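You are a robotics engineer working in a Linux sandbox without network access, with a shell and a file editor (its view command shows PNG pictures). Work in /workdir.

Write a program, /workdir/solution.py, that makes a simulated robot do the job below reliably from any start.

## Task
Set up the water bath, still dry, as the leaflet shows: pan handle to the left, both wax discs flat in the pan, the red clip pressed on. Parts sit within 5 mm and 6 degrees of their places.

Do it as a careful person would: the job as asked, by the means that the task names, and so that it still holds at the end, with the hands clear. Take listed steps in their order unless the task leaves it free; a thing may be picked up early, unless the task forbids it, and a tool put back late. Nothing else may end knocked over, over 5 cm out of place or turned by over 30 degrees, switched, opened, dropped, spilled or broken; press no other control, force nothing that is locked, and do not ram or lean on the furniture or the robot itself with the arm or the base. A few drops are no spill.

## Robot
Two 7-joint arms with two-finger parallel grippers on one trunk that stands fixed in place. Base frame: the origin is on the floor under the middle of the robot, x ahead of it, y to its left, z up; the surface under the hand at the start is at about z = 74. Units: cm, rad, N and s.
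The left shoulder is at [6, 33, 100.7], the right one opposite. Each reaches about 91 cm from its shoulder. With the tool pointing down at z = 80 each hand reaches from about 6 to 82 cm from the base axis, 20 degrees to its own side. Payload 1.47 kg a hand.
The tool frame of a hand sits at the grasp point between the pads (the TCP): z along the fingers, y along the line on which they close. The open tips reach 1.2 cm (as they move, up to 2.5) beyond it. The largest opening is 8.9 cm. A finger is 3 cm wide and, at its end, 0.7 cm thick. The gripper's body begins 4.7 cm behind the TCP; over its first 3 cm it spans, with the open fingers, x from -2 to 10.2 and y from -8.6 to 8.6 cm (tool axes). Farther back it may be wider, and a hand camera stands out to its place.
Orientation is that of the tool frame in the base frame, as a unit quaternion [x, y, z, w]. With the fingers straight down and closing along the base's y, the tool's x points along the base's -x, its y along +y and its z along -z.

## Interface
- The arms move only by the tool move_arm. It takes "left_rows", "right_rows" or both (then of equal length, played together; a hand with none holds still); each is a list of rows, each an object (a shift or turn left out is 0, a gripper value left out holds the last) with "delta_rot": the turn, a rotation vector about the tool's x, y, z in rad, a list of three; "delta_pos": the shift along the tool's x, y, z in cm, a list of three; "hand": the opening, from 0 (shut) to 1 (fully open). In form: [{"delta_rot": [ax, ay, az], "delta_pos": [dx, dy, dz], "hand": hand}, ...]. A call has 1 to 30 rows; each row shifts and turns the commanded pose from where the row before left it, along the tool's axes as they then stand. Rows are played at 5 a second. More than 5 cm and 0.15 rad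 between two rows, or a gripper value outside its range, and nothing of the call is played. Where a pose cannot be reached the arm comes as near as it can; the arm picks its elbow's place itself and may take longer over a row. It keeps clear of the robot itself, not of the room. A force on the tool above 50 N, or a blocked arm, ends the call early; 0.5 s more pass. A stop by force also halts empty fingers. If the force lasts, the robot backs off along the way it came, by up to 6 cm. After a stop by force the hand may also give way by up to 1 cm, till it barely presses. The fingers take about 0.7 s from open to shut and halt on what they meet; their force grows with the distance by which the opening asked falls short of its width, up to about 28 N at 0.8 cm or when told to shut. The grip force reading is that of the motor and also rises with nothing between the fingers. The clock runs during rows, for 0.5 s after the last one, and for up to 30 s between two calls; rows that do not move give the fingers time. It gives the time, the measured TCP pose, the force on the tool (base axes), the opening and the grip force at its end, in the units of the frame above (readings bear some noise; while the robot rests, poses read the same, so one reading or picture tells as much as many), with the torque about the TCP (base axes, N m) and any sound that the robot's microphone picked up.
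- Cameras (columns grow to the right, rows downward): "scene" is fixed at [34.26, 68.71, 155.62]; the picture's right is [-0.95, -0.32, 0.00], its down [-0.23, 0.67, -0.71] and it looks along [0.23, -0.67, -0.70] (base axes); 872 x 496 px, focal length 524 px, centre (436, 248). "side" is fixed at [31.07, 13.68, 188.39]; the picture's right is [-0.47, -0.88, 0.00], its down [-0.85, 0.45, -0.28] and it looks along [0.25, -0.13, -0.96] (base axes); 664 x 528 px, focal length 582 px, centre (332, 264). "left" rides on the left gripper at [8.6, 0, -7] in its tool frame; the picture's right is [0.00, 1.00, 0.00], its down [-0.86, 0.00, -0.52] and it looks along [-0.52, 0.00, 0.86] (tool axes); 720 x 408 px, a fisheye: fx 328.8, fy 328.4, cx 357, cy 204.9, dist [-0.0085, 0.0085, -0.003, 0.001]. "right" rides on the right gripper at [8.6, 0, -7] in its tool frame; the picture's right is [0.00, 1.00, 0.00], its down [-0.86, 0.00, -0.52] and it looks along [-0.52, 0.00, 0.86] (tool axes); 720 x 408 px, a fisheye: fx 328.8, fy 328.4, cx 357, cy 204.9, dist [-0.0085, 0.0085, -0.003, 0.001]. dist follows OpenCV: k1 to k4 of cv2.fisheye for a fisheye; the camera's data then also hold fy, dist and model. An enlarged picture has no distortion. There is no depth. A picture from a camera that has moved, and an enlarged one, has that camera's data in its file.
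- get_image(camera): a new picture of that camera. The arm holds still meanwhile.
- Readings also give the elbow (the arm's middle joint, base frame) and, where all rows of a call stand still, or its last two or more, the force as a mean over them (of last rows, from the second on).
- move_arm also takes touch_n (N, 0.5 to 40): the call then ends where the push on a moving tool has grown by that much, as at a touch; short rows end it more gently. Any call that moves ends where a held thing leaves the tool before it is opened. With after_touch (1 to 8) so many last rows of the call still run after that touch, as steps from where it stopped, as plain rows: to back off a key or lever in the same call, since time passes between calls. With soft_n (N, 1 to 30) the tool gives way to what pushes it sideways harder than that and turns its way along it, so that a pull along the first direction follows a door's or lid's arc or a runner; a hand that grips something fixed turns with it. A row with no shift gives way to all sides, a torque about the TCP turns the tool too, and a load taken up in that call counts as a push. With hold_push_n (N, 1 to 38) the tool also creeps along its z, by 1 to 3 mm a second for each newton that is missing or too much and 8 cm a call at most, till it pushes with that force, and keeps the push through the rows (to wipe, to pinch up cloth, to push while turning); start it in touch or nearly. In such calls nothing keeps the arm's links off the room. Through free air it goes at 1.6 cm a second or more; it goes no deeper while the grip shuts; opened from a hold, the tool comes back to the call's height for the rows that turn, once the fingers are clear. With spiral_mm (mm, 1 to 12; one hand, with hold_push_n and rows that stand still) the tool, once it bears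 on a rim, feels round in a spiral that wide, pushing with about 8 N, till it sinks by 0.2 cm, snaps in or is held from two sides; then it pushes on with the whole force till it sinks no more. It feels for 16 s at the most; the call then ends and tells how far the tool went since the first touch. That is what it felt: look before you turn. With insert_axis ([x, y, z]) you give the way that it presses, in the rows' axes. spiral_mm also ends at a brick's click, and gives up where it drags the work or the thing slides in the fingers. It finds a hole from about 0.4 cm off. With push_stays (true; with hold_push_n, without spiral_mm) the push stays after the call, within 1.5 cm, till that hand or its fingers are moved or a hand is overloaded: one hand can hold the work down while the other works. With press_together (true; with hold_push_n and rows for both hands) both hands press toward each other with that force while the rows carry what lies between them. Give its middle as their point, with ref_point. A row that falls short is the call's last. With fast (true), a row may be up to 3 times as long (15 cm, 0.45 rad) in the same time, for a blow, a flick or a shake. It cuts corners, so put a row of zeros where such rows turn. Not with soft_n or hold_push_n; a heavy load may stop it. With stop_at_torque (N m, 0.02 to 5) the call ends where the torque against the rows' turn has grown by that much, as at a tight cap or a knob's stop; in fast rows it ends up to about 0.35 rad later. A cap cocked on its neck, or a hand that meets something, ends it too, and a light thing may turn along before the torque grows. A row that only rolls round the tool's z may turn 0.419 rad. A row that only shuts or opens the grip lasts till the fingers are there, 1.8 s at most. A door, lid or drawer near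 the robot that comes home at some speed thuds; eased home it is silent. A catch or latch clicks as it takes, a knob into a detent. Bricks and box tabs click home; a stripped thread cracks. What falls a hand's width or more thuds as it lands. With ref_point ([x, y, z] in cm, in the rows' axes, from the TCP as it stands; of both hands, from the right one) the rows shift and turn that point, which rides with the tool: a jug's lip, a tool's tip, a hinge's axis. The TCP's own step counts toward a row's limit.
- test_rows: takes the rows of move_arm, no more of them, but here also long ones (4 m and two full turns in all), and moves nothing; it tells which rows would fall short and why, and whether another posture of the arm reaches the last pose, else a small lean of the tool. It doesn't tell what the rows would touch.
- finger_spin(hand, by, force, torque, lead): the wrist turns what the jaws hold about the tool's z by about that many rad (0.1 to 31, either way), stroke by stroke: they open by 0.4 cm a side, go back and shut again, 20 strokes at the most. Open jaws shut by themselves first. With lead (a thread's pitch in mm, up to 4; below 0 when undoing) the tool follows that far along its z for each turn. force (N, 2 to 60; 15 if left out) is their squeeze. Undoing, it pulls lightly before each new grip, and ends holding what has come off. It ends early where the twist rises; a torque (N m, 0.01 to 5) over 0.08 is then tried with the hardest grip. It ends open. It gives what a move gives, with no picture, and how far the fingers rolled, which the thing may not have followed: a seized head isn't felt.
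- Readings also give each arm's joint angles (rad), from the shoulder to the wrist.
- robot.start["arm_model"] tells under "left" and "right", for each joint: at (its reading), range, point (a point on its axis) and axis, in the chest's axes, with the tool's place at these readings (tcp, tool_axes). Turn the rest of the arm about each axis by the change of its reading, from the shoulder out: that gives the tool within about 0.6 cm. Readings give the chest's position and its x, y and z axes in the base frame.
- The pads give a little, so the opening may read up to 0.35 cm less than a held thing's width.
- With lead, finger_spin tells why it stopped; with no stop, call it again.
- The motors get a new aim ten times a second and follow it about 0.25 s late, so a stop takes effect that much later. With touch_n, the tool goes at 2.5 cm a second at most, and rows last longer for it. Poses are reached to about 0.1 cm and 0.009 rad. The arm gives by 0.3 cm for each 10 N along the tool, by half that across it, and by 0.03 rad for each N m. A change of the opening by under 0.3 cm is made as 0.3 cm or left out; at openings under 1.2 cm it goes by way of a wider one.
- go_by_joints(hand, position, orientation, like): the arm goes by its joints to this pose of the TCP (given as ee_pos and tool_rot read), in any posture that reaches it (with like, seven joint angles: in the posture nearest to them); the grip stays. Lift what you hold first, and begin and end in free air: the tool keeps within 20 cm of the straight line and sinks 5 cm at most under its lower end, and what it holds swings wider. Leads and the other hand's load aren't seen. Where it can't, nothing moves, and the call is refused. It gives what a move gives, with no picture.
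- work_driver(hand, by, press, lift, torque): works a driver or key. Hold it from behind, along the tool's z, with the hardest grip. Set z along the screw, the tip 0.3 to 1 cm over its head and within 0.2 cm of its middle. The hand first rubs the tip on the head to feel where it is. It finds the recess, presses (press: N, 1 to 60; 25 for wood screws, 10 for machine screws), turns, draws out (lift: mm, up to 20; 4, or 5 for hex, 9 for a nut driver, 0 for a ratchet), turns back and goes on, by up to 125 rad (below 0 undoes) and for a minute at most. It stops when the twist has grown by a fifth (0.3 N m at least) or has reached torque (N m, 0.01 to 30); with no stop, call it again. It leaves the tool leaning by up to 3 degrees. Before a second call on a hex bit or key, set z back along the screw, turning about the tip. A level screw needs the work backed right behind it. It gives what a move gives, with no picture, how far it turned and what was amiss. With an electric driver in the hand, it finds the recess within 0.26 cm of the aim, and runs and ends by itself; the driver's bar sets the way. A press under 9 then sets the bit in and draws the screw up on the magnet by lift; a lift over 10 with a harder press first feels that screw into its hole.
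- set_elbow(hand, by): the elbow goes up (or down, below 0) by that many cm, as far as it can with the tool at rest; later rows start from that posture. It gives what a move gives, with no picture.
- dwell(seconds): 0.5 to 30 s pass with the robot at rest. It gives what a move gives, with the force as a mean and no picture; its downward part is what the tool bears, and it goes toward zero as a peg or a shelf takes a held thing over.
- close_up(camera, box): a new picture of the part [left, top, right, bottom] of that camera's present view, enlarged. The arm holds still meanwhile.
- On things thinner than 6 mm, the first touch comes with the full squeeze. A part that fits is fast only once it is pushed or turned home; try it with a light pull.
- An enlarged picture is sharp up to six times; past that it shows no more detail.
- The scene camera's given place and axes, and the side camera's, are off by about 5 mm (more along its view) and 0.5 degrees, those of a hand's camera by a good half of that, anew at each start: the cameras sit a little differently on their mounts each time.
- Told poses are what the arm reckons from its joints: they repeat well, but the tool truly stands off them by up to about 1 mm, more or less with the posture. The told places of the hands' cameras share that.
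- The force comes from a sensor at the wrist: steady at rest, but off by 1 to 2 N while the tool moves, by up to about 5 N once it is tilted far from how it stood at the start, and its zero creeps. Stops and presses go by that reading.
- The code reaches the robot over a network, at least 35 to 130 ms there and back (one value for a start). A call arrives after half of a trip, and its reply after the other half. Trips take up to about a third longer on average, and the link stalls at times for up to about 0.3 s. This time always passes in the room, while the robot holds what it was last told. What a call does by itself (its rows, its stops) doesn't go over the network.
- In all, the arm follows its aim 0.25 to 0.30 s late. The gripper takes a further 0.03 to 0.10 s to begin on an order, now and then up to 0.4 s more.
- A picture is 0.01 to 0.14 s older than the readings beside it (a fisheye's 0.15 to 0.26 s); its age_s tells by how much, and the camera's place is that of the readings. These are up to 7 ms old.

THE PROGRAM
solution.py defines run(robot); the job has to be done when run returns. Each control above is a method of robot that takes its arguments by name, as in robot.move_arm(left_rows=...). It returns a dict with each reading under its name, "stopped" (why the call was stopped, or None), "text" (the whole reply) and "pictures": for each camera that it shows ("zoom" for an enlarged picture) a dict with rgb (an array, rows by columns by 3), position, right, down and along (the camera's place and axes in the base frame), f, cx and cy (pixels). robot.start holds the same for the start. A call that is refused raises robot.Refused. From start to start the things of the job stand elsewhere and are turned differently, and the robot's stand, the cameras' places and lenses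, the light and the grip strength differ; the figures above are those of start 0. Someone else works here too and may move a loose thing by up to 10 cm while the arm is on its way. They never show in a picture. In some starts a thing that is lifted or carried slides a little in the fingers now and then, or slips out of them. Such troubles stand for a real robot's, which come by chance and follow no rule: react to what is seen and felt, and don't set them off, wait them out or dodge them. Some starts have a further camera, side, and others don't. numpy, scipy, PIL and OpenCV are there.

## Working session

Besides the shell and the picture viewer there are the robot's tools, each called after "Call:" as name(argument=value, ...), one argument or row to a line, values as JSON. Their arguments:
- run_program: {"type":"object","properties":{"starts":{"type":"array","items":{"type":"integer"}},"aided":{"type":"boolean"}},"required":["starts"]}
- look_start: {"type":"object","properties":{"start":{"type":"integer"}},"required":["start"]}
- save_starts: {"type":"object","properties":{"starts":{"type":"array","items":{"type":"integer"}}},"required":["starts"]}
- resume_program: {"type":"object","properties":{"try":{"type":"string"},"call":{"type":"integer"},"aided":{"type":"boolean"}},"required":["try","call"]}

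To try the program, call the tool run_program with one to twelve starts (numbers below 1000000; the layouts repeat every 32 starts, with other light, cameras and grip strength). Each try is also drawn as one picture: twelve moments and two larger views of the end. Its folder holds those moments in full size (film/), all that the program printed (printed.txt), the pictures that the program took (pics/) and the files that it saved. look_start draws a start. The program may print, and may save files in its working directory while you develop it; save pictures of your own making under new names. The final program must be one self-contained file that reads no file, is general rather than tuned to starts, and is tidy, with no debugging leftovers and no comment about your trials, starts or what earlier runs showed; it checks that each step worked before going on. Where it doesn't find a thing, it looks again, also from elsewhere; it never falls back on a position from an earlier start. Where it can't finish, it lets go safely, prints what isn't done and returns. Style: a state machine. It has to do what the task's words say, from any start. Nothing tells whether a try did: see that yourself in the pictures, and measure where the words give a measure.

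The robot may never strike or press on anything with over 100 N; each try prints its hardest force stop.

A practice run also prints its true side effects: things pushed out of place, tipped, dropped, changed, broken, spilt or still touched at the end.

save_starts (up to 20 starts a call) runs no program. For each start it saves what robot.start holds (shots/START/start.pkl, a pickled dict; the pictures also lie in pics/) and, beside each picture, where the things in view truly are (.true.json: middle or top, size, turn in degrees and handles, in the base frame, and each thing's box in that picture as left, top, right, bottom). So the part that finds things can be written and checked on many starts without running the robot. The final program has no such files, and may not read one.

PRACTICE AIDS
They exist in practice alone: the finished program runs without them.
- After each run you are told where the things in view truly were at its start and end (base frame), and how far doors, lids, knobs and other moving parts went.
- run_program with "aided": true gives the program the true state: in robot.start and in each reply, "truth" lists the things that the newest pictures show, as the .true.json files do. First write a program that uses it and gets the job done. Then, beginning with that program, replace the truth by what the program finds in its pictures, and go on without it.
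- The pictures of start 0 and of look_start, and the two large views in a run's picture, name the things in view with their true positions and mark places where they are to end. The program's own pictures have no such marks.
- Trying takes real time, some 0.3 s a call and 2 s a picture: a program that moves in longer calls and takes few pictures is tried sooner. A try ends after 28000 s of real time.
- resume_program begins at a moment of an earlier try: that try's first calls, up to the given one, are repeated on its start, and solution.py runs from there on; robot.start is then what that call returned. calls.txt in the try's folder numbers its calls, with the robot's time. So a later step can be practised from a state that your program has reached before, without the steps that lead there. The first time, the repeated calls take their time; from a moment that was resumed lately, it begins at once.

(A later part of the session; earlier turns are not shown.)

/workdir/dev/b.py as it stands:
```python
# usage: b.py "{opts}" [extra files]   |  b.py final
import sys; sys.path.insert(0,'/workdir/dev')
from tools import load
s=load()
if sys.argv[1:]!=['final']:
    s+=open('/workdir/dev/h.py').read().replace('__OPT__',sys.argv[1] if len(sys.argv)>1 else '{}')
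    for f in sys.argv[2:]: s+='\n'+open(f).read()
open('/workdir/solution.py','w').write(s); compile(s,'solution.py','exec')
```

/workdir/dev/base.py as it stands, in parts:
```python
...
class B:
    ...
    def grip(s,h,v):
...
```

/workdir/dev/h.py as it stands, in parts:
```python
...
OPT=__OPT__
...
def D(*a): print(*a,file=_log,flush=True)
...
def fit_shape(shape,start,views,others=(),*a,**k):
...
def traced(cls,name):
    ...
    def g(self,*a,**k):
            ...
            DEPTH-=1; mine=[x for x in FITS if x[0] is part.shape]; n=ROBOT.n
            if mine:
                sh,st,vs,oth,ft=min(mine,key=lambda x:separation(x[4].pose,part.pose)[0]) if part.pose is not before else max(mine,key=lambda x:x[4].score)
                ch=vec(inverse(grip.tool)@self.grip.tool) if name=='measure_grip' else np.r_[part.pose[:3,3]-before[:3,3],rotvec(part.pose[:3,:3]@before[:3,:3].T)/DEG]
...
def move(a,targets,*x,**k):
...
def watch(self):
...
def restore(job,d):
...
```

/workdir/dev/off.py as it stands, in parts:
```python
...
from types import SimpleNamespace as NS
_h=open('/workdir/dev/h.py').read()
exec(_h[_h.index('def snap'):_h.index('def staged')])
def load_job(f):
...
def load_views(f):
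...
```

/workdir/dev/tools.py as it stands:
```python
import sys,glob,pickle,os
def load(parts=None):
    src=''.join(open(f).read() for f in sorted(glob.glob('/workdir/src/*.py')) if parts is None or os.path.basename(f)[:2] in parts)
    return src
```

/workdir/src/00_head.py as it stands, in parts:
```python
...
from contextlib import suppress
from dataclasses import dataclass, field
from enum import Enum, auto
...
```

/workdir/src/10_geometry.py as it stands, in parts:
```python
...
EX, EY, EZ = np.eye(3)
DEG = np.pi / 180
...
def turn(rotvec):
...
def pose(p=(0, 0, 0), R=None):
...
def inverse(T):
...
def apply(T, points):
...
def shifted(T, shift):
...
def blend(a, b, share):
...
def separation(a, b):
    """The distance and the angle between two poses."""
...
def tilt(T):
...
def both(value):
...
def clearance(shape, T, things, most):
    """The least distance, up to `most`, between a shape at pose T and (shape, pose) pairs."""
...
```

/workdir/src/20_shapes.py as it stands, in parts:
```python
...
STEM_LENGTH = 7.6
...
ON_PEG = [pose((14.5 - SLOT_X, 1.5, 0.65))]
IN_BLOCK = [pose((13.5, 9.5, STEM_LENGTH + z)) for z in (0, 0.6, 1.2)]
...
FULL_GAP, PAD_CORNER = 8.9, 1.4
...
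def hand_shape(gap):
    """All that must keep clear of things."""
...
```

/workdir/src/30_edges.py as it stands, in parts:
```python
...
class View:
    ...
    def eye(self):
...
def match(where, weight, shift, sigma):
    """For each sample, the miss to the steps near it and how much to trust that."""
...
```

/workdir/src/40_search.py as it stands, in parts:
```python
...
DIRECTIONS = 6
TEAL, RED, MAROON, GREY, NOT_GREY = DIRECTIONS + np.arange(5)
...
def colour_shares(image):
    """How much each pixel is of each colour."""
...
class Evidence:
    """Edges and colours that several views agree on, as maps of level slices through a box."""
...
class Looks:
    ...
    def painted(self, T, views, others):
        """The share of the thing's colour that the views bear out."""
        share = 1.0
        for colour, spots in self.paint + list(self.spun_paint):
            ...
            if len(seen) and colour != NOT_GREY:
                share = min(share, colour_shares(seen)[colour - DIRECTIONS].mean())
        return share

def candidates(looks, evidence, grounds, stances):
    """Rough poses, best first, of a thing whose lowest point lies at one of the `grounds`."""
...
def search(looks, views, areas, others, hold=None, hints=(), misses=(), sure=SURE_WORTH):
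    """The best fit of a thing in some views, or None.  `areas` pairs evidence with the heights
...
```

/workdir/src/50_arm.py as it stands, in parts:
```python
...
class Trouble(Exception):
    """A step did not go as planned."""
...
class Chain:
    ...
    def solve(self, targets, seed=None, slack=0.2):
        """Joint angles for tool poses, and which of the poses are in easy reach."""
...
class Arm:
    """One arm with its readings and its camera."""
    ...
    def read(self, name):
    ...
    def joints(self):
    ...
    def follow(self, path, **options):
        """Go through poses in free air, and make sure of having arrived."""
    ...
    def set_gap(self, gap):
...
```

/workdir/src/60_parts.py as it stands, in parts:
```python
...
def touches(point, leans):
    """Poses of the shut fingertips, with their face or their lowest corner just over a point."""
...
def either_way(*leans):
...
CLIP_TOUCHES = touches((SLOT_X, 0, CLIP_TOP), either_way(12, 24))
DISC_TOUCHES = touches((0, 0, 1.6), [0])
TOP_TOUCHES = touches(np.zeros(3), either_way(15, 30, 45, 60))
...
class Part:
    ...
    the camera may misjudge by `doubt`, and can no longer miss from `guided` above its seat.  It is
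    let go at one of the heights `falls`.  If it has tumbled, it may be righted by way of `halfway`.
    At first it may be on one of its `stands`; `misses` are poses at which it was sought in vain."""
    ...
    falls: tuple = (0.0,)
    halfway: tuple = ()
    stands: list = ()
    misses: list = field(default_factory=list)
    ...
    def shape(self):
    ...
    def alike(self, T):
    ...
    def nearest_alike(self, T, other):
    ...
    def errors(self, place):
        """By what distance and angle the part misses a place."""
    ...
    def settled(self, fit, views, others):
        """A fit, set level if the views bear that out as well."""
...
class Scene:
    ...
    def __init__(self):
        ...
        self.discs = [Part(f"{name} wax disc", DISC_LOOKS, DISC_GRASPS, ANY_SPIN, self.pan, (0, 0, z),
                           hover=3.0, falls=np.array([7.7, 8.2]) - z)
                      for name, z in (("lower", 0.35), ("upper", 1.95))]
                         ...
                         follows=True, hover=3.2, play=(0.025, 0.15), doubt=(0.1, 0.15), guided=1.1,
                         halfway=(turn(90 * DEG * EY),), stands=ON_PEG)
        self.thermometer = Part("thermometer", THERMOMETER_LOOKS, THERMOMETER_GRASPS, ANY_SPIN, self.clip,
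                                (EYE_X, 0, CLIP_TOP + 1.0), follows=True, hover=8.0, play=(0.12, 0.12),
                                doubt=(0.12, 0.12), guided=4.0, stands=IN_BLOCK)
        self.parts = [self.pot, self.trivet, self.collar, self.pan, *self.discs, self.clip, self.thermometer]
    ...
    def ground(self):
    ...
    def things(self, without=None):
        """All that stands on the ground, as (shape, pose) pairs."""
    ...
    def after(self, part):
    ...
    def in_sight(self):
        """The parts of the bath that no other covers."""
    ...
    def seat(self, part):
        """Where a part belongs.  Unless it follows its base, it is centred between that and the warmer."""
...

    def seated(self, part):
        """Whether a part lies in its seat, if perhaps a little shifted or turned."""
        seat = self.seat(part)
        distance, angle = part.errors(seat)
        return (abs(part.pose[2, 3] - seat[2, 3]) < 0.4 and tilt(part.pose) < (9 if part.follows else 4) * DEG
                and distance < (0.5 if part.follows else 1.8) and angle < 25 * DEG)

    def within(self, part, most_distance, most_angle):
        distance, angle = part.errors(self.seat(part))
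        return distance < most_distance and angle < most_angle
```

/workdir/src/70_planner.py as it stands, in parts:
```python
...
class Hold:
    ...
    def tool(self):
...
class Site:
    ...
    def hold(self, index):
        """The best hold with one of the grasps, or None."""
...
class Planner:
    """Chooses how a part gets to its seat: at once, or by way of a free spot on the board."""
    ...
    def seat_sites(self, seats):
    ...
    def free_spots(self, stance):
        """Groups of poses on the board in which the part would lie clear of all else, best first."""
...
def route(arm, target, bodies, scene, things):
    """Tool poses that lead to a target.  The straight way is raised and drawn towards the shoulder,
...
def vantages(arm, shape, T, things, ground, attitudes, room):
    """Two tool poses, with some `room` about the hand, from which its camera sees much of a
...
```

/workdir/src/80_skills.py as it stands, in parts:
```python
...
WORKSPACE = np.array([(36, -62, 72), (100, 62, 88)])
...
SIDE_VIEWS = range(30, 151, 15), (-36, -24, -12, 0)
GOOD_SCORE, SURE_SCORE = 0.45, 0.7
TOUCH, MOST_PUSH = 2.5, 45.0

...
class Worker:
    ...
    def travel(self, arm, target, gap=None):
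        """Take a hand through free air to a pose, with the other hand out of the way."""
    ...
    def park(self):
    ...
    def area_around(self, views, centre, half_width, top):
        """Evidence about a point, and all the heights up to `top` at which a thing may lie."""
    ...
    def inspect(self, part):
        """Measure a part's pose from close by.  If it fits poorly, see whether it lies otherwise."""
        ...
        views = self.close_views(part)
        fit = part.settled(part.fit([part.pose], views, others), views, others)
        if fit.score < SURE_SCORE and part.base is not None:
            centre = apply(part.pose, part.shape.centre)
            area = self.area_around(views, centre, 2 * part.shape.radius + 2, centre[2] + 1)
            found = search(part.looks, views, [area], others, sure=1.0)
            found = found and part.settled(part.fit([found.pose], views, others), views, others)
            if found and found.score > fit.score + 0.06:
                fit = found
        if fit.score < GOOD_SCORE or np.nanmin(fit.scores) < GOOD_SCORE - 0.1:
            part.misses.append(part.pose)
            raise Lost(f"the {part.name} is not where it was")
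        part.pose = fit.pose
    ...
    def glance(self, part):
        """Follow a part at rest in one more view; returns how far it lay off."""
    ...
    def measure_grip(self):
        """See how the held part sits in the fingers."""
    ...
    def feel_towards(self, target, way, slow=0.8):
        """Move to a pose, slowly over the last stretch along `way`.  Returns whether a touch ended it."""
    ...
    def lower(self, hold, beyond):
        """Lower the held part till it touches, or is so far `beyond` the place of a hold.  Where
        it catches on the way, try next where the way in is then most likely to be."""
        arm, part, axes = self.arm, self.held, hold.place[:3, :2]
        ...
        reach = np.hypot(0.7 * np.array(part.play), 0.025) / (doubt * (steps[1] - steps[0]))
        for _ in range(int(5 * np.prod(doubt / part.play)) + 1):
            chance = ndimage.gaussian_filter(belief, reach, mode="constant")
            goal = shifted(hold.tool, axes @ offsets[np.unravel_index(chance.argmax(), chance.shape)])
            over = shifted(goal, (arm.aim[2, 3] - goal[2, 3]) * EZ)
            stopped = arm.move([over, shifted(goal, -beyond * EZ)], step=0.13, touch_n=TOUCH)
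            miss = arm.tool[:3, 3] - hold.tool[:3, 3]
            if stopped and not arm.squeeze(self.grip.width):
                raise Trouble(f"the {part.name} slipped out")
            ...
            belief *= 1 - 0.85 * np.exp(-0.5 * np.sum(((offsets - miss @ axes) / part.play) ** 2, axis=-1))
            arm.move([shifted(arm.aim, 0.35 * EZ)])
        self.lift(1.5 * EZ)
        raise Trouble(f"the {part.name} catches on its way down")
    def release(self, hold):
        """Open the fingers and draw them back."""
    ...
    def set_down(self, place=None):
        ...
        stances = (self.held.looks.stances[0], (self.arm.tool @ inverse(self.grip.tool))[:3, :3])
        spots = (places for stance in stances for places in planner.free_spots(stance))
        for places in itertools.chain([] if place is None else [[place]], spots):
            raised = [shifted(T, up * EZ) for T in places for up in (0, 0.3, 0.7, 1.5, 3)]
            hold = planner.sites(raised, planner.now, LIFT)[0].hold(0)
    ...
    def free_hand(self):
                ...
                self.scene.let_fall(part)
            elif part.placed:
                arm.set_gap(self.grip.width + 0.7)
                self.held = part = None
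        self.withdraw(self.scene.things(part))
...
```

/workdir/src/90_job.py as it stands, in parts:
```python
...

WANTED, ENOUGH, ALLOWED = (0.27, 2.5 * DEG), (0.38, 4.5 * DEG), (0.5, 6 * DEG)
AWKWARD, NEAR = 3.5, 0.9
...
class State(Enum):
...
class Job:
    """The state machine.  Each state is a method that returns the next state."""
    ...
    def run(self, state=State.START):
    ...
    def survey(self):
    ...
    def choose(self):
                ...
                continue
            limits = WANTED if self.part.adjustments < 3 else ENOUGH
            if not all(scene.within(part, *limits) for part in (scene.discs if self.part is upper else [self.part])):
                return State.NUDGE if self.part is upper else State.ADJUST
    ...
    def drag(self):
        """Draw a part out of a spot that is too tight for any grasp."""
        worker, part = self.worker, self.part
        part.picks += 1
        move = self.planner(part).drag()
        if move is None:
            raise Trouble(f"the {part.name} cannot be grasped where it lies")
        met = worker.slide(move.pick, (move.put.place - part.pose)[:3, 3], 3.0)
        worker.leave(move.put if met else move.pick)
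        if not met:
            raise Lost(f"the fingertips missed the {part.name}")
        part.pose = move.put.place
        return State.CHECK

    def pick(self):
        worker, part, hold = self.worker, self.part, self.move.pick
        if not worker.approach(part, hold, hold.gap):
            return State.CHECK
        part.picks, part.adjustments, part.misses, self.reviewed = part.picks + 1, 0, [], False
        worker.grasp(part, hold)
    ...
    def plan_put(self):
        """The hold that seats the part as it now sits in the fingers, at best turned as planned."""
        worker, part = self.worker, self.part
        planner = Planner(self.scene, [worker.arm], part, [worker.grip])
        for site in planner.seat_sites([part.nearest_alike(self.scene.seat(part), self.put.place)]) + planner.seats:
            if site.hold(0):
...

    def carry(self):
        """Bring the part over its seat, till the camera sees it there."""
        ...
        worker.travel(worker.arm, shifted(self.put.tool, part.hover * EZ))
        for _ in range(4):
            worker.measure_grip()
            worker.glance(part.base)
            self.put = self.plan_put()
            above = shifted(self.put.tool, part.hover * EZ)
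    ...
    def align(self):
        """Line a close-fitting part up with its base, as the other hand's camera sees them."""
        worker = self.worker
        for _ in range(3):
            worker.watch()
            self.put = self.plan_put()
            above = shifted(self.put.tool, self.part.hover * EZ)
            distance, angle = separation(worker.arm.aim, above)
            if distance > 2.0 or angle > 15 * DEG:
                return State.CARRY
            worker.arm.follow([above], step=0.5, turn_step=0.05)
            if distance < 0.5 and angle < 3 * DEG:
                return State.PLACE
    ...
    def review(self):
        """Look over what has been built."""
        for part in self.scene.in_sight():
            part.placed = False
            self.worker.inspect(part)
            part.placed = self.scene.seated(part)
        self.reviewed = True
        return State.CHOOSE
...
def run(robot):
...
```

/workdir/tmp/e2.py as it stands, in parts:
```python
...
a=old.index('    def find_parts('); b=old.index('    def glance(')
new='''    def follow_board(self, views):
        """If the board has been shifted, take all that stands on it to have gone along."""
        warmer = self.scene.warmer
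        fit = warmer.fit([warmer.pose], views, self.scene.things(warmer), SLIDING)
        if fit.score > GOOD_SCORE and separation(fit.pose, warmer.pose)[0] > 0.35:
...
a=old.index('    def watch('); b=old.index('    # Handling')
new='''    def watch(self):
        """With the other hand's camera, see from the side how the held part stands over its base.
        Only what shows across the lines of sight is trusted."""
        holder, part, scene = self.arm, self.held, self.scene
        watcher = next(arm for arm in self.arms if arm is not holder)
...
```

View /workdir/runs/040_start9/film.png

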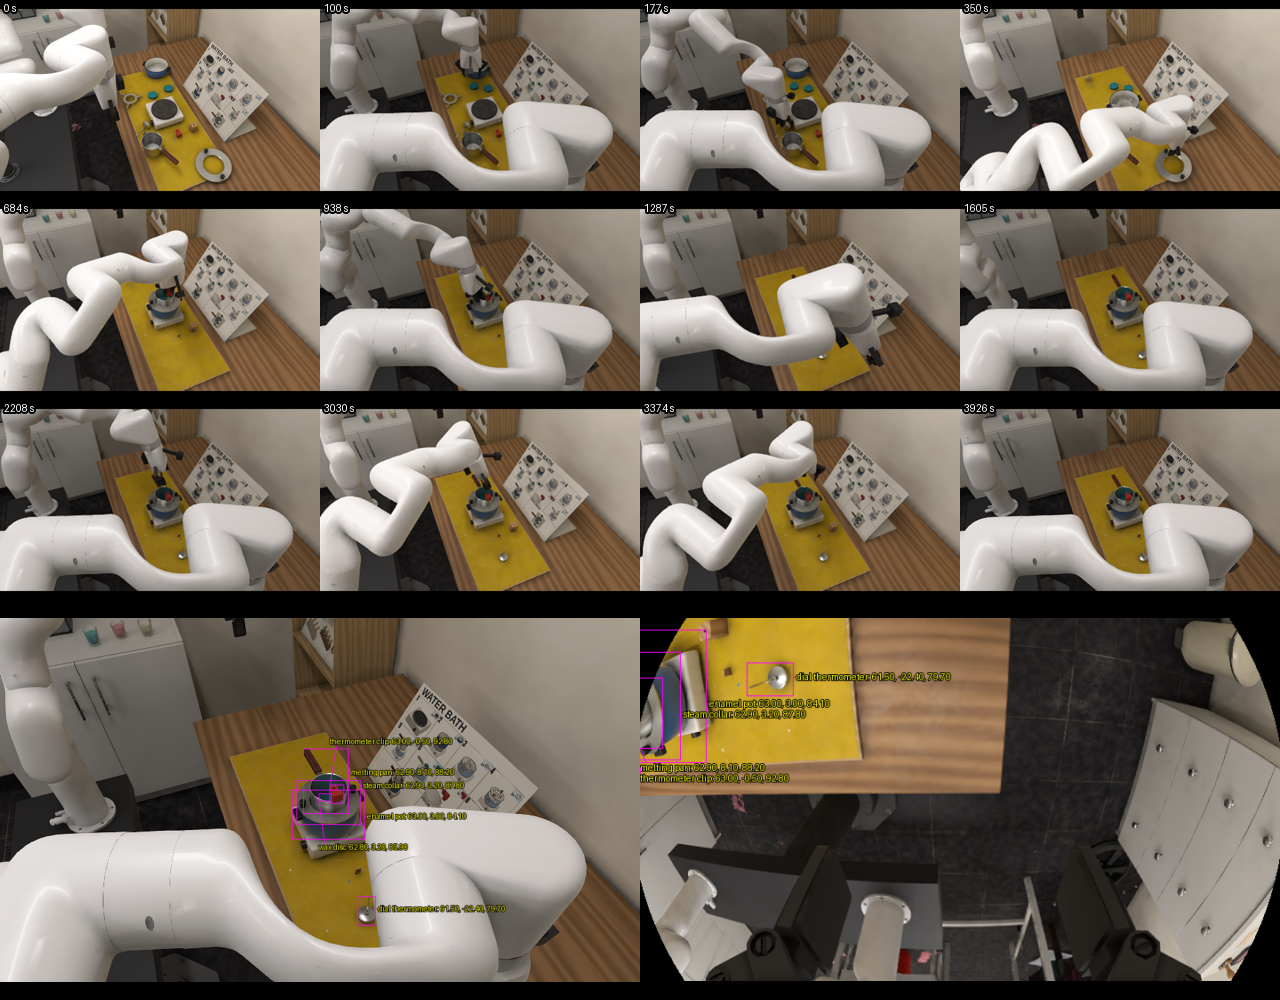

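```bash
cd /workdir; cat > tmp/dbg3.py <<'E'
import sys; sys.path.insert(0,'/workdir/dev')
from off import *
import lib
job=load_job('runs/040_start9/s637_SURVEY.pkl'); p=job.scene.thermometer; print('believed after set down',p.pose[:3,3].round(1),'tilt',tilt(p.pose)/DEG)
for n in (656,675,1309):
    d=load_views(f'runs/040_start9/survey{n}.pkl'); restore(job,d['scene']); sc=job.scene; V=d['V']; p.pose=None; oth=sc.things()
    T=pose((61.46,-21.06 if n<1260 else -22.4,76.7),turn(np.pi*EY))
    f=fit_shape(p.shape,T,V,oth,(0.35,0.25,0.15,0.1)); print(n,len(V),'fit',round(f.score,2),np.round(f.scores,2),f.count,f.pose[:3,3].round(2),round(tilt(f.pose)/DEG),'paint',p.looks.painted(f.pose,V,oth))
    ev=Evidence(V,*WORKSPACE)
    for k,T in enumerate(candidates(p.looks,ev,(sc.board_level,sc.table_level),p.looks.odd_stances)):
        if k<6: print('   ',T[:3,3].round(1),round(tilt(T)/DEG),round(clearance(p.shape,T,oth,0),1))
E
python3 tmp/dbg3.py; grep -h -A12 'CHECK thermometer' runs/040_*/dev.txt runs/039_*/dev.txt | grep -A2 -h 'inspect thermometer' | grep '  err' | head -24; python3 dev/clipstat.py 040 | cut -c1-200
```

```text
believed after set down [ 54.  -13.   83.1] tilt 0.4254605426541088
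656 6 fit 0.71 [0.75 0.59  nan 0.7  0.72 0.71] 780 [ 61.48 -21.05  76.74] 179 paint 0.3453614
    [ 61.5 -21.   76.7] 180 0
    [ 83.5 -10.   77.2] 66 -0.5
    [ 39.8 -56.   76. ] 77 0
    [ 83.2 -13.   77.2] 66 -0.2
    [ 86.2 -58.2  77.2] 66 0
    [81.8 19.  76. ] 77 -0.5
675 12 fit 0.68 [0.75 0.63  nan 0.66 0.71 0.73  nan  nan 0.71 0.56 0.76 0.64] 1356 [ 61.46 -21.04  76.75] 179 paint 0.3907908
    [ 61.5 -21.   76.7] 180 0
    [ 83.5 -10.   77.2] 66 -0.5
    [ 39.8 -56.   76. ] 77 0
    [ 83.2 -13.   77.2] 66 -0.2
    [ 85.8 -12.8  76.7] 180 -2.3
    [81.8 19.  76. ] 77 -0.5
1309 12 fit 0.67 [0.68 0.64  nan 0.69 0.67 0.71  nan  nan 0.74 0.55 0.71 0.68] 1384 [ 61.38 -22.24  76.72] 180 paint 0.41048932
    [ 61.5 -22.2  76.7] 180 0
    [ 83.5 -10.   77.2] 66 -0.5
    [ 83.2 -13.2  77.2] 66 -0.2
    [ 39.8 -56.   76. ] 77 0
    [ 85.8 -12.8  76.7] 180 -2.3
    [81.8 19.2 76. ] 77 -0.5
  err [-0.02  0.13  0.02] [0.13 0.  ]
  err [ 0.3   0.17 -0.01] [0.35 0.  ]
  err [ 0.29  0.1  -0.07] [0.31 1.63]
  err [-0.2   0.11 -0.06] [0.23 0.  ]
  err [-0.25 -0.03  0.03] [0.26 0.  ]
  err [ 0.34 -0.18 -0.09] [0.4 1.7]
  err [ 0.23 -0.14 -0.13] [0.3 0. ]
  err [-0.18  0.1  -0.04] [0.21 0.  ]
  err [ 0.29 -0.2   0.01] [0.35 0.  ]
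  err [-0.19  0.08 -0.09] [0.22 0.  ]
  err [ 0.1  -0.09 -0.09] [0.16 0.  ]
  err [ 0.12 -0.04 -0.15] [0.2 0. ]
  err [-0.28 -0.1   0.03] [0.29 0.  ]
  err [-0.23  0.23  0.01] [0.32 0.  ]
  err [-0.21 -0.08  0.01] [0.23 1.06]
  err [-0.02 -0.01 -0.02] [0.03 0.  ]
  err [-0.29 -0.12  0.15] [0.35 0.  ]
  err [ 0.29 -0.1  -0.04] [0.31 0.  ]
040_start9 clip  r w2.36 sl10 cam-90  clip[ 0.02 -0.17 -0.14][([68,21,105]),([57,21,105])] pan[ 0.07 -0.16  0.04] touches 1 [0. 0. 0.]
040_start9 ther  l w3.78 sl55 cam74  ther[-0.17 -0.05  0.26][([63,-24,110]),([54,-14,112])] clip[-0.09 -0.    0.09] ther[0.08 0.01 0.06][([63,-16,112]),([53,-16,108])] clip[ 0.01  0.03 -0.01] touches 
040_start13 clip  r w3.28 sl30 cam-0  clip[ 0.07 -0.03  0.05][([60,22,109]),([60,22,109])] pan[-0.05  0.01  0.08] touches 1 [0. 0. 0.]
040_start13 ther  r w3.78 sl55 cam-92  ther[0.05 0.07 0.07][([68,14,108]),([53,11,115])] clip[-0.08 -0.1  -0.06] touches 0 [0. 0. 0.]
040_start15 clip  r w3.28 sl10 cam-0  clip[ 0.25 -0.24 -0.08][([56,14,114]),([38,4,108])] pan[-0.13  0.07  0.18] touches 21 [ 0.22 -0.18 -0.03]
040_start15 clip  r w2.36 sl0 cam-89  clip[-0.16 -0.11  0.22][([63,19,109]),([49,15,109])] pan[-0.17  0.07  0.03] touches 2 [ 0.02 -0.07 -1.44]
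040_start16 clip  r w2.36 sl10 cam-90  clip[-0.09 -0.12  0.05][([69,21,106]),([57,21,105])] pan[-0.04 -0.14  0.12] touches 12 [-0.17 -0.13 -1.45]
040_start18 clip  r w2.36 sl10 cam90  clip[0.04 0.09 0.02][([63,19,109]),([48,15,109])] pan[-0.01  0.11  0.  ] touches 2 [ 0.07 -0.04 -1.45]
040_start18 ther  l w3.78 sl55 cam104  ther[ 0.1  -0.23  0.17][([68,-29,108]),([54,-26,119])] clip[ 0.03 -0.04  0.06] ther[ 0.05 -0.01 -0.01][([68,-29,108]),([54,-26,119])] clip[ 0.02  0.02 -0.03] tou
040_start19 clip  r w2.36 sl20 cam90  clip[ 0.02  0.07 -0.03][([68,24,109]),([54,20,109])] pan[-0.02 -0.01 -0.07] touches 21 [-0.12 -0.02 -0.16]
040_start19 clip  r w2.36 sl20 cam-92  clip[-0.03 -0.03 -0.03][([68,16,106]),([57,14,105])] pan[-0.03 -0.07  0.1 ] touches 1 [0. 0. 0.]
040_start19 ther  l w3.78 sl55 cam105  ther[0.07 0.09 0.09][([68,-30,111]),([52,-21,116])] clip[ 0.03  0.14 -0.01] ther[-0.01 -0.02 -0.05][([68,-30,111]),([52,-21,116])] clip[-0.02  0.01  0.01] touche
040_start37 clip  l w2.36 sl10 cam-91  clip[-0.08 -0.1   0.1 ][([63,-30,108]),([42,-21,108])] pan[-0.02 -0.04  0.08] touches 2 [-0.03  0.08 -1.47]
040_start37 ther  l w3.78 sl45 cam75  ther[0.01 0.   0.06][([62,-17,112]),([53,-17,108])] clip[0.   0.07 0.09] touches 1 [0. 0. 0.]
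040_start41 clip  r w2.36 sl10 cam-90  clip[-0.13 -0.13  0.09][([63,21,105]),([50,22,114])] pan[-0.01 -0.02  0.04] touches 4 [-0.05  0.05 -1.27]
040_start41 ther  r w3.78 sl55 cam-74  ther[-0.16  0.16  0.09][([63,25,110]),([54,15,112])] clip[ 0.01 -0.09 -0.02] ther[-0.08  0.05  0.07][([63,25,110]),([54,15,112])] clip[ 0.   -0.07 -0.01] ther[ 0
040_start43 clip  r w2.36 sl10 cam90  clip[-0.18 -0.14  0.04][([62,28,108]),([50,21,114])] pan[-0.11 -0.12  0.06] touches 3 [ 0.08 -0.08 -1.43]
040_start43 ther  l w3.78 sl55 cam76  ther[-0.02  0.04  0.13][([63,-25,111]),([54,-16,120])] clip[0.14 0.38 0.11] touches 1 [0. 0. 0.]
040_start44 clip  r w2.36 sl0 cam-90  clip[ 0.09 -0.24  0.13][([63,24,108]),([48,20,108])] pan[ 0.07 -0.12  0.1 ] touches 1 [0. 0. 0.]
040_start44 ther  l w3.78 sl55 cam76  ther[-0.09 -0.13  0.14][([58,-24,108]),([59,-19,115])] clip[0.03 0.36 0.16] touches 1 [0. 0. 0.]
040_start50 clip  r w2.36 sl10 cam91  clip[ 0.02 -0.06  0.11][([63,18,108]),([49,14,108])] pan[0.01 0.03 0.1 ] touches 1 [0. 0. 0.]
040_start50 ther  l w3.78 sl45 cam91  ther[-0.04  0.02  0.  ][([63,-30,108]),([54,-26,119])] clip[-0.02  0.06  0.03] touches 1 [0. 0. 0.]
040_start52 clip  l w2.36 sl10 cam90  clip[ 0.02  0.14 -0.03][([63,-20,109]),([63,-17,115])] pan[0.01 0.04 0.05] touches 2 [ 0.03  0.13 -1.43]
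040_start52 ther  l w3.78 sl55 cam75  ther[-0.03 -0.03  0.11][([63,-15,111]),([54,-5,112])] clip[0.05 0.2  0.01] ther[ 0.02 -0.02 -0.01][([63,-9,108]),([53,-7,108])] clip[ 0.01  0.03 -0.01] touches 1 
```

```bash
cd /workdir; for s in 19 15 16; do echo == $s; awk '/PICK clip/{n++} /CARRY clip/{f=1} f{print} /CHECK clip|RECOVER/{if(f) exit}' runs/040_start$s/dev.txt | grep -E 'watch|measure|glance' | sed -E 's/\[array.*//' | cut -c1-170; python3 - <<E
import re,numpy as np
J={}
for l in open('runs/040_start$s/joints.txt'):
    w=l.split()
    if w[0]!='miss': J[int(w[0])]=np.array(w[2:5],float),np.array(w[-3:],float)
on=0;out=[]
for l in open('runs/040_start$s/dev.txt'):
    if 'PLACE clip' in l: on=1
    elif on and l.startswith('#'): break
    m=re.match(r'\s+#(\d+) move_arm stop',l)
    if on and m: out.append(J[int(m[1])][0])
out=np.array(out); print(' '.join(f'({a:.2f},{b:.2f},{c:.2f})' for a,b,c in out-out[0]))
E
done; for s in 15 16; do grep -A1 'PLAN therm' runs/040_start$s/dev.txt | tail -1; done
```

```text
== 19
  #343 measure_grip clip 0.88 [0.88] 159 d [-0.01  0.    0.01  0.06  0.12 -0.09] at [68.16 -5.4  95.03] tilt 0.4 hd -90.0
  #345 glance pan 0.7 [0.7] 403 d [ 0.04  0.03 -0.    0.   -0.    0.  ] at [68.2  -1.86 83.2 ] tilt 0.0 hd -89.9
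  #353 watch clip 0.76 [0.77 0.75] 352 d [ 0.02  0.07 -0.03 -0.37  0.42  0.56] spread 0.024 
  #353 watch pan 0.8 [0.81 0.78] 576 d [-0.02 -0.01 -0.07 -0.   -0.   -0.25] spread 0.017 
(0.00,0.00,0.00) (0.15,0.06,0.07) (0.09,0.18,0.06) (0.09,0.09,0.07) (0.03,0.11,0.06) (0.11,-0.04,0.06) (0.20,0.04,0.04) (0.16,0.16,0.07) (0.10,-0.16,0.07) (0.03,0.21,0.04) (0.07,-0.06,0.06) (-0.05,0.07,0.04) (0.24,-0.06,0.06) (0.28,0.10,0.04) (0.14,0.03,-0.18) (0.07,0.23,0.06) (-0.03,0.14,0.07) (0.04,-0.13,0.04) (-0.03,-0.04,-0.13) (-0.18,0.14,0.06) (-0.12,-0.02,-0.16)
== 15
  #403 measure_grip clip 0.9 [0.9] 178 d [-0.03 -0.01  0.03 -0.15  0.16 -0.08] at [ 63.   -10.29  94.9 ] tilt 0.0 hd -90.6
  #405 glance pan 0.77 [0.77] 447 d [-0.05 -0.03 -0.   -0.    0.    0.  ] at [62.95 -6.81 83.1 ] tilt 0.0 hd -90.0
  #416 watch clip 0.82 [ nan 0.82] 129 d [ 0.25 -0.24 -0.08 -0.98 -0.46  0.01] spread 0.196 
  #416 watch pan 0.76 [0.71 0.8 ] 488 d [-0.13  0.07  0.18 -0.   -0.    0.06] spread 0.019 
(0.00,0.00,0.00) (0.09,-0.03,0.01) (0.01,-0.14,0.00) (0.09,-0.11,-0.02) (0.05,0.07,0.02) (-0.03,-0.04,-0.02) (0.12,-0.10,-0.02) (0.12,0.07,0.01) (0.03,-0.17,-0.04) (0.18,0.00,0.00) (-0.10,-0.06,-0.01) (0.08,-0.19,-0.01) (-0.03,0.12,0.00) (-0.01,0.03,-0.01) (0.24,-0.03,-0.03) (-0.02,-0.25,-0.02) (-0.10,-0.09,-0.02) (0.13,0.15,-0.01) (0.22,-0.08,-0.01) (-0.15,0.09,-0.03) (0.22,-0.18,-0.03)
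== 16
  #370 measure_grip clip 0.85 [0.85] 140 d [-0.03 -0.    0.03 -0.15 -0.08 -0.08] at [62.95 -0.55 94.92] tilt 0.1 hd -89.9
  #372 glance pan 0.65 [0.65] 305 d [ 0.01  0.13  0.   -0.   -0.    0.  ] at [62.92  3.21 83.07] tilt 0.0 hd -90.1
  #380 watch clip 0.79 [0.79 0.79] 365 d [-0.09 -0.12  0.05 -0.65  0.16 -0.01] spread 0.023 
  #380 watch pan 0.82 [0.84 0.81] 529 d [-0.04 -0.14  0.12 -0.   -0.    0.02] spread 0.015 
(0.00,0.00,0.00) (0.03,-0.12,0.00) (-0.03,-0.04,0.01) (0.01,-0.15,-0.21) (0.00,-0.02,0.00) (-0.03,-0.07,0.00) (0.07,-0.20,0.01) (-0.01,0.07,0.01) (-0.16,-0.11,-0.03) (-0.01,-0.25,-0.01) (0.15,-0.06,0.01) (-0.17,-0.13,-1.45)
  plan True 1.6 r w3.78 g5.4 c0.2 sl36 at[ 53.77 -23.28  78.63] cam91 -> r w3.78 g4.5 c0.7 sl55 at[ 63.48 -11.01  95.88] cam-75
  plan True 2.1 r w3.78 g5.4 c0.7 sl22 at[ 52.68 -18.84  78.87] cam156 -> r w3.78 g4.5 c0.7 sl55 at[63.2  -1.12 95.87] cam-77
```

```bash
cd /workdir; cat > tmp/dbg4.py <<'E'
import sys,glob; sys.path.insert(0,'/workdir/dev')
from off import *
for s in (15,16,41):
    job=load_job(sorted(glob.glob(f'runs/040_start{s}/s*_ALIGN.pkl'))[-1]); w=job.worker; sc=job.scene; h=w.arm; p=w.held; a=[x for x in w.arms if x is not h][0]
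    hand=[(hand_shape(p.grasps[0].width),h.tool)]; print(s,p.name,p.pose[:3,3].round(1),a.aim[:3,3].round(1))
    tools=vantages(a,p.shape,p.pose,sc.things(p)+hand,sc.ground(),SIDE_VIEWS,5)
    for T in tools:
        print('  tool',T[:3,3].round(1),T[:3,2].round(2),T[:3,0].round(2),a.chain.solve([T])[0][0].round(2))
        try: r=route(a,T,[(hand_shape(FULL_GAP),np.eye(4))],sc,sc.things()+hand); print('   route',len(r))
        except NoWay as e: print('  ',e)
E
python3 tmp/dbg4.py; tail -12 runs/040_start15/dev.txt | head -3; grep -B1 -A3 'ALIGN therm' runs/040_start1[56]/dev.txt | cut -c1-260
```

```text
15 thermometer [ 62.9  -9.7 103.2] [ 56.  50. 111.]
16 thermometer [ 63.    0.3 103.1] [ 56.  50. 111.]
41 thermometer [ 62.9   0.3 103.1] [ 56.  50. 111.]
  tool [ 60.7   8.4 107.4] [ 0.15 -0.57 -0.81] [-0.21  0.78 -0.59] [0.23 0.16 0.02 1.71 0.63 1.04 1.82]
   route 17
  tool [ 61.7   4.7 110.2] [ 0.05 -0.2  -0.98] [-0.25  0.94 -0.21] [0.4  0.46 0.01 1.09 0.16 1.47 2.24]
   route 20
  File "solution.py", line 2256, in align
    worker.watch()
    ~~~~~~~~~~~~^^
runs/040_start15/dev.txt-  #635 glance clip 0.84 [0.84] 166 d [-0.01  0.08  0.   -0.    0.   -0.  ] at [ 63.09 -10.36  91.79] tilt 0.0 hd -89.8
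runs/040_start15/dev.txt:#636 t1189 w1297 cpu146 ALIGN thermometer
runs/040_start15/dev.txt-  #643 watch thermometer 0.73 [0.76 0.7 ] 282 d [-0.14  0.12  0.16  3.6   0.64  0.01] spread 0.148 [array([ 63.,  15., 110.]), array([ 55.,   5., 112.])]
runs/040_start15/dev.txt-  #643 watch clip 0.76 [0.8  0.71] 425 d [-0.15  0.05  0.19  0.   -0.    0.09] spread 0.021 
runs/040_start15/dev.txt-#643 t1205 w1313 cpu146 CARRY thermometer
--
runs/040_start15/dev.txt-  #649 glance clip 0.72 [0.72] 226 d [ 0.06  0.04 -0.    0.   -0.    0.  ] at [ 63.01 -10.32  91.94] tilt 0.0 hd -89.7
runs/040_start15/dev.txt:#650 t1218 w1328 cpu147 ALIGN thermometer
runs/040_start15/dev.txt-  #650 watch thermometer 0.0 [] 0 d [0. 0. 0. 0. 0. 0.] spread inf []
runs/040_start15/dev.txt-  !! ValueError('need at least one array to concatenate') [(array([ 0.73,  0.56,  0.02,  1.29, -0.93,  1.57, -1.2 ]), array([ 62.23,  -8.11, 103.93]))]
runs/040_start15/dev.txt-Traceback (most recent call last):
--
runs/040_start16/dev.txt-  #552 glance clip 0.77 [0.77] 162 d [ 0.03  0.02  0.    0.    0.   -0.  ] at [62.85 -0.26 91.78] tilt 0.0 hd -92.3
runs/040_start16/dev.txt:#553 t960 w1026 cpu78 ALIGN thermometer
runs/040_start16/dev.txt-  #560 watch thermometer 0.8 [0.82 0.79] 274 d [-0.1   0.26  0.08  3.01  0.99  0.01] spread 0.124 [array([ 63.,  20., 108.]), array([ 54.,  17., 120.])]
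runs/040_start16/dev.txt-  #560 watch clip 0.78 [0.82 0.75] 416 d [-0.02 -0.25  0.04  0.   -0.   -0.42] spread 0.020 
runs/040_start16/dev.txt-#560 t976 w1041 cpu79 CARRY thermometer
--
runs/040_start16/dev.txt-  #571 glance clip 0.78 [0.78] 224 d [ 0.   -0.04  0.   -0.   -0.    0.  ] at [62.95 -0.67 91.84] tilt 0.0 hd -92.7
runs/040_start16/dev.txt:#572 t995 w1063 cpu81 ALIGN thermometer
runs/040_start16/dev.txt-  #572 watch thermometer 0.0 [] 0 d [0. 0. 0. 0. 0. 0.] spread inf []
runs/040_start16/dev.txt-  !! ValueError('need at least one array to concatenate') [(array([ 0.77,  0.68,  0.16,  1.14, -1.07,  1.58, -1.26]), array([ 61.91,   1.33, 103.96]))]
runs/040_start16/dev.txt-Traceback (most recent call last):
```

```bash
cd /workdir; cat > tmp/e5.py <<'E'
import sys; sys.path.insert(0,'dev'); from ed import sub
sub('00','dataclass, field','dataclass, field, replace')
sub('40','''        """The share of the thing's colour that the views bear out."""
        share = 1.0''','''        """The share of the thing's colour that the views bear out.  Grey steel may mirror others."""
        share = 1.0''')
sub('40','''                share = min(share, colour_shares(seen)[colour - DIRECTIONS].mean())''',
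'''                least = 0.35 * (colour == GREY)
                share = min(share, least + (1 - least) * colour_shares(seen)[colour - DIRECTIONS].mean())''')
sub('60','DISC_TOUCHES = touches((0, 0, 1.6), [0])','DISC_TOUCHES = touches((0, 0, 1.6), either_way(12, 24))')
sub('60','distance < (0.5 if part.follows else 1.8)','distance < {self.clip: 0.5, self.thermometer: 0.9}.get(part, 1.8)')
sub('80','TOUCH, MOST_PUSH = 2.5, 45.0','TOUCH, FIRM_TOUCH, MOST_PUSH = 2.5, 7.0, 45.0')
sub('80','''        fit = part.settled(part.fit([part.pose], views, others), views, others)
        if fit.score < SURE_SCORE and part.base is not None:
            centre = apply(part.pose, part.shape.centre)
            area = self.area_around(views, centre, 2 * part.shape.radius + 2, centre[2] + 1)
            found = search(part.looks, views, [area], others, sure=1.0)
            found = found and part.settled(part.fit([found.pose], views, others), views, others)
            if found and found.score > fit.score + 0.06:
                fit = found
''','''        fit = part.settled(part.fit([part.pose], views, others), views, others)
        if fit.score < SURE_SCORE and part.base is not None:
            centre = apply(part.pose, part.shape.centre)
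            area = self.area_around(views, centre, 2 * part.shape.radius + 2, centre[2] + 1)
            found = search(part.looks, views, [area], others, sure=1.0)
            starts = [fit.pose @ pose(R=turn(spin * EZ)) for spin in both(7 * DEG)]
            for start in starts + ([found.pose] if found else []):
                other = part.settled(part.fit([start], views, others), views, others)
                if other.score > fit.score + 0.06:
                    fit = other
''')
sub('80','''        it catches on the way, try next where the way in is then most likely to be."""''',
'''        it catches on the way, try next where the way in is then most likely to be; where it has
        begun to go in, push more firmly."""''')
sub('80','''        for _ in range(int(5 * np.prod(doubt / part.play)) + 1):''','''        rim = -np.inf
        for _ in range(int(5 * np.prod(doubt / part.play)) + 1):''')
sub('80','''            over = shifted(goal, (arm.aim[2, 3] - goal[2, 3]) * EZ)
            stopped = arm.move([over, shifted(goal, -beyond * EZ)], step=0.13, touch_n=TOUCH)
            miss = arm.tool[:3, 3] - hold.tool[:3, 3]
''','''            over, under = shifted(goal, (arm.aim[2, 3] - goal[2, 3]) * EZ), shifted(goal, -beyond * EZ)
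            stopped = arm.move([over, under], step=0.13, touch_n=TOUCH)
            rim = max(rim, arm.tool[2, 3])
            if stopped and goal[2, 3] + part.guided < arm.tool[2, 3] < rim - 0.12:
                stopped = arm.move([under], step=0.13, touch_n=FIRM_TOUCH)
            miss = arm.tool[:3, 3] - hold.tool[:3, 3]
''')
sub('80','''            arm.move([shifted(arm.aim, 0.35 * EZ)])
        self.lift''','''            arm.move([shifted(arm.aim, (rim + 0.35 - arm.aim[2, 3]) * EZ)])
        self.lift''')
sub('80','''            raised = [shifted(T, up * EZ) for T in places for up in (0, 0.3, 0.7, 1.5, 3)]''',
'''            raised = [shifted(T, up * EZ) for T in places for up in (0, 0.3, 0.7, 1.5, 3)]''')
sub('80','''        spots = (places for stance in stances for places in planner.free_spots(stance))''',
'''        spots = (self.held.alike(T) for stance in stances for places in planner.free_spots(stance) for T in places)''')
sub('80','''            elif part.placed:
                arm.set_gap''','''            elif part.placed:
                self.feel_towards(shifted(arm.aim, -1.5 * EZ), -EZ, 1.5)
                arm.set_gap''')
sub('90','''            limits = WANTED if self.part.adjustments < 3 else ENOUGH
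''','''            built_on = any(part.placed for part in scene.after(self.part))
            limits = ENOUGH if built_on or self.part.adjustments > 2 else WANTED
''')
sub('90','(0.38, 4.5 * DEG)','(0.42, 4.5 * DEG)')
sub('90','''        planner = Planner(self.scene, [worker.arm], part, [worker.grip])
        for site in planner.seat_sites([part.nearest_alike(self.scene.seat(part), self.put.place)]) + planner.seats:''',
'''        seat = part.nearest_alike(self.scene.seat(part), self.put.place)
        if part.placed:
            return replace(self.put, grasp=worker.grip, place=seat)
        planner = Planner(self.scene, [worker.arm], part, [worker.grip])
        for site in planner.seat_sites([seat]) + planner.seats:''')
sub('90','''        worker, part = self.worker, self.part
        self.put = self.plan_put()
        worker.travel(worker.arm, shifted(self.put.tool, part.hover * EZ))
        for _ in range(4):
            worker.measure_grip()
            worker.glance(part.base)
            self.put = self.plan_put()
            above = shifted(self.put.tool, part.hover * EZ)
            distance, angle = separation(worker.arm.aim, above)
            if distance < 1.0 and angle < 8 * DEG:
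                worker.arm.follow([above], step=0.5, turn_step=0.05)
            else:
                worker.travel(worker.arm, above)
            if distance < 0.3 and angle < 2 * DEG:
                return State.ALIGN if part.follows else State.PLACE
        raise Trouble(f"the {part.name} does not stay put in the fingers")
''','''        worker, part = self.worker, self.part
        self.hover()
        for _ in range(4):
            worker.measure_grip()
            worker.glance(part.base)
            distance, angle = self.hover()
            if distance < 0.3 and angle < 2 * DEG:
                return State.ALIGN if part.follows else State.PLACE
        raise Trouble(f"the {part.name} does not stay put in the fingers")
''')
sub('90','''    def carry(self):''','''    def hover(self):
        """Take the part over its seat.  Returns by what distance and angle it had to be moved."""
        worker = self.worker
        self.put = self.plan_put()
        above = shifted(self.put.tool, self.part.hover * EZ)
        distance, angle = separation(worker.arm.aim, above)
        if distance < 1.2 and angle < 8 * DEG:
            worker.arm.follow([above], step=0.5, turn_step=0.05)
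        else:
            worker.travel(worker.arm, above)
        return distance, angle

    def carry(self):''')
sub('90','''        worker = self.worker
        for _ in range(3):
            worker.watch()
            self.put = self.plan_put()
            above = shifted(self.put.tool, self.part.hover * EZ)
            distance, angle = separation(worker.arm.aim, above)
            if distance > 2.0 or angle > 15 * DEG:
                return State.CARRY
            worker.arm.follow([above], step=0.5, turn_step=0.05)
            if distance''','''        for _ in range(4):
            self.worker.watch()
            distance, angle = self.hover()
            if distance''')
sub('90','''        for part in self.scene.in_sight():
            part.placed = False
            self.worker.inspect(part)
            part.placed = self.scene.seated(part)
''','''        scene, in_sight = self.scene, self.scene.in_sight()
        for part in scene.parts:
            if part.placed and part.follows:
                part.pose = scene.seat(part)
            if part in in_sight:
                part.placed = False
                self.worker.inspect(part)
                part.placed = scene.seated(part)
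''')
sub('dev/h.py',"            if mine:\n                sh,st,vs,oth,ft=min(mine,key=lambda x:separation(x[4].pose,p.pose)[0])","            if mine and mine[0][2]:\n                sh,st,vs,oth,ft=min(mine,key=lambda x:separation(x[4].pose,p.pose)[0])")
E
python3 tmp/e5.py; ls runs/040_start44/s3[01]*; python3 dev/why.py runs/040_start44/s310_PLAN.pkl $(ls runs/040_start44/s*_PLAN.pkl | awk -F/s '$2+0>310' | head -1); grep -A3 'PLAN lower' runs/040_start44/dev.txt | cut -c1-200
```

```text
runs/040_start44/s301_PLACE.pkl
runs/040_start44/s304_CHECK.pkl
runs/040_start44/s310_DRAG.pkl
runs/040_start44/s310_PLAN.pkl
runs/040_start44/s310_RECOVER.pkl
runs/040_start44/s311_SURVEY.pkl
runs/040_start44/s310_PLAN.pkl lower wax disc at [-0.2 -0.3  9.3] up [ 0.08 -0.04  1.  ] sunk 0
   left reach 104 ground 104 shut 0 best room -0.58 holds 0
   right reach 128 ground 128 shut 0 best room -0.58 holds 0
runs/040_start44/s358_PLAN.pkl upper wax disc at [-11.5 -11.4   1. ] up [-0. -0.  1.] sunk 0
   left reach 147 ground 147 shut 109 best room 1.0 holds 98
   right reach 135 ground 135 shut 103 best room 1.0 holds 92
#44 t81 w96 cpu15 PLAN lower wax disc
  plan False 0.0 l w5.18 g6.8 c0.0 sl0 at[62.99 12.49 78.04] cam90 -> l w5.18 g5.9 c0.0 sl0 at[61.9  18.1  77.83] cam-135
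#44 t81 w151 cpu29 PICK lower wax disc
  #47 glance lower wax disc 0.71 [0.71] 127 d [ 0.03  0.01 -0.    0.    0.    0.  ] at [63.02 12.5  75.44] tilt 0.0 hd -0.2
--
#285 t536 w602 cpu68 PLAN lower wax disc
  plan True 0.2 l w5.18 g6.8 c0.0 sl8 at[61.83 18.29 78.19] cam113 -> l w5.18 g5.9 c0.0 sl8 at[62.93 -1.67 93.57] cam98
#285 t536 w602 cpu68 PICK lower wax disc
  #288 glance lower wax disc 0.74 [0.74] 128 d [ 0.03  0.02 -0.    0.    0.    0.  ] at [61.95 18.1  75.42] tilt 0.0 hd 135.3
--
#310 t576 w643 cpu70 PLAN lower wax disc
#310 t576 w647 cpu74 DRAG lower wax disc
  !! Trouble('the lower wax disc cannot be grasped where it lies') [(array([ 0.26,  0.6 ,  0.29,  1.24,  0.12,  1.18, -1.12]), array([63.01, -1.52, 98.71]))]
#310 t576 w647 cpu74 RECOVER lower wax disc
```

```bash
cd /workdir; python3 - <<'E'
import sys; sys.path.insert(0,'dev'); from ed import sub
s=open('src/60_parts.py').read(); i=s.index('    def seated(self'); j=s.index('    def within(')
s=s[:i]+'''    def seated(self, part):
        """Whether a part lies in its seat, if perhaps a little shifted or turned."""
        seat = self.seat(part)
        distance, angle = part.errors(seat)
        most_distance, most_height, most_tilt = part.leeway
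        return (distance < most_distance and angle < 25 * DEG
                and abs(part.pose[2, 3] - seat[2, 3]) < most_height and tilt(part.pose) < most_tilt)

'''+s[j:]
open('src/60_parts.py','w').write(s)
sub('60','''    halfway: tuple = ()
''','''    leeway: tuple = (1.8, 0.4, 4 * DEG)
    halfway: tuple = ()
''')
sub('60','''    let go at one of the heights `falls`.  If''','''    let go at one of the heights `falls`, and is in its seat within a `leeway` of distance, height
    and tilt.  If''')
sub('60','hover=3.0, falls=np.array([7.7, 8.2]) - z)','hover=3.0, falls=np.array([7.7, 8.2]) - z, leeway=(1.8, 0.8, 20 * DEG))')
sub('60','halfway=(turn(90 * DEG * EY),), stands=ON_PEG)','leeway=(0.5, 0.4, 9 * DEG), halfway=(turn(90 * DEG * EY),), stands=ON_PEG)')
sub('60','guided=4.0, stands=IN_BLOCK)','guided=4.0, leeway=(0.9, 0.4, 9 * DEG), stands=IN_BLOCK)')
E
cat > dev/x_block.py <<'E'
def experiment(job):
    """put the thermometer into the block, then do the whole job afresh"""
    global JOB
    sc,w=job.scene,job.worker; th=sc.thermometer
    job.start(); job.survey(); job.part=th
    seat=sc.seat; sc.seat=lambda p: sc.warmer.pose@pose((13.5,9.5,STEM_LENGTH+0.3)) if p is th else seat(p)
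    sc.things_at_turn=lambda p: sc.things(p); sc.in_turn=lambda p: True; th.hover=5.5; th.base=sc.warmer; th.guided=2.5; th.play=(.15,.15); th.doubt=(.2,.2)
    job.align=lambda: State.PLACE
    state=State.CHECK
    while state is not State.PLACE: state=getattr(job,state.name.lower())() if state is not State.CHOOSE else State.CHECK
    w.measure_grip(); job.put=job.plan_put(); w.lower(job.put,2.0); w.release(job.put); D('  * released at',(inverse(sc.warmer.pose)@th.pose)[:3,3])
    w.inspect(th); D('  * in block',(inverse(sc.warmer.pose)@th.pose)[:3,3],tilt(th.pose)/DEG); w.park()
    new=Job(ROBOT)
    for a,b in zip(new.worker.arms,w.arms): a.reading,a.aim=b.reading,b.aim
    JOB=new; new.run(State.SURVEY)
E
cat > dev/x_drop.py <<'E'
def setup(job):
    """let some parts fall on purpose, early in their carry"""
    w,sc=job.worker,job.scene; rng=np.random.default_rng(int(abs(ROBOT.start['right_ee_pos'][0]*1000+ROBOT.start['left_ee_pos'][1]*77+START['pictures']['left']['f']*1e4))+OPT.get('seed',0))
    weights=np.array(OPT.get('weights',[1,1,1,2,1,1,4,3]),float)
    faults={sc.parts[k]:rng.uniform(3,OPT.get('most',28)) for k in rng.choice(8,OPT.get('faults',2),replace=False,p=weights/weights.sum())}
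    D('  * FAULTS',[(p.name[:5],round(l)) for p,l in faults.items()]); plain=Arm.move
    def move(a,targets,*x,**k):
        p=w.held
        if p in faults and a is w.arm and job.to_seat and not p.placed and 'touch_n' not in k:
            last,done=a.aim,[]
            for T in targets:
                d=separation(last,T)[0]
                if d>faults[p]:
                    plain(a,done+[blend(last,T,faults.pop(p)/d)],*x,**k); a.set_gap(a.gap+1.2); a.set_gap(max(w.grip.width-1,0))
                    D('  * DROP',p.name[:5],(inverse(sc.warmer.pose)@a.tool@inverse(w.grip.tool))[:3,3].round(0)); return 'let it fall'
                faults[p]-=d; last=T; done.append(T)
        return plain(a,targets,*x,**k)
    Arm.move=move
E
python3 dev/b.py "{'set':{'MOST_TROUBLES':6}}" dev/x_block.py; timeout 200 python3 dev/sim.py 1,2,5,7 | cut -c1-200
```

```text
1 31s via therm:1.8
2 40s via therm:0.3
5 41s via lower:0.2
7 43s via lower:1.1 via therm:0.0
```

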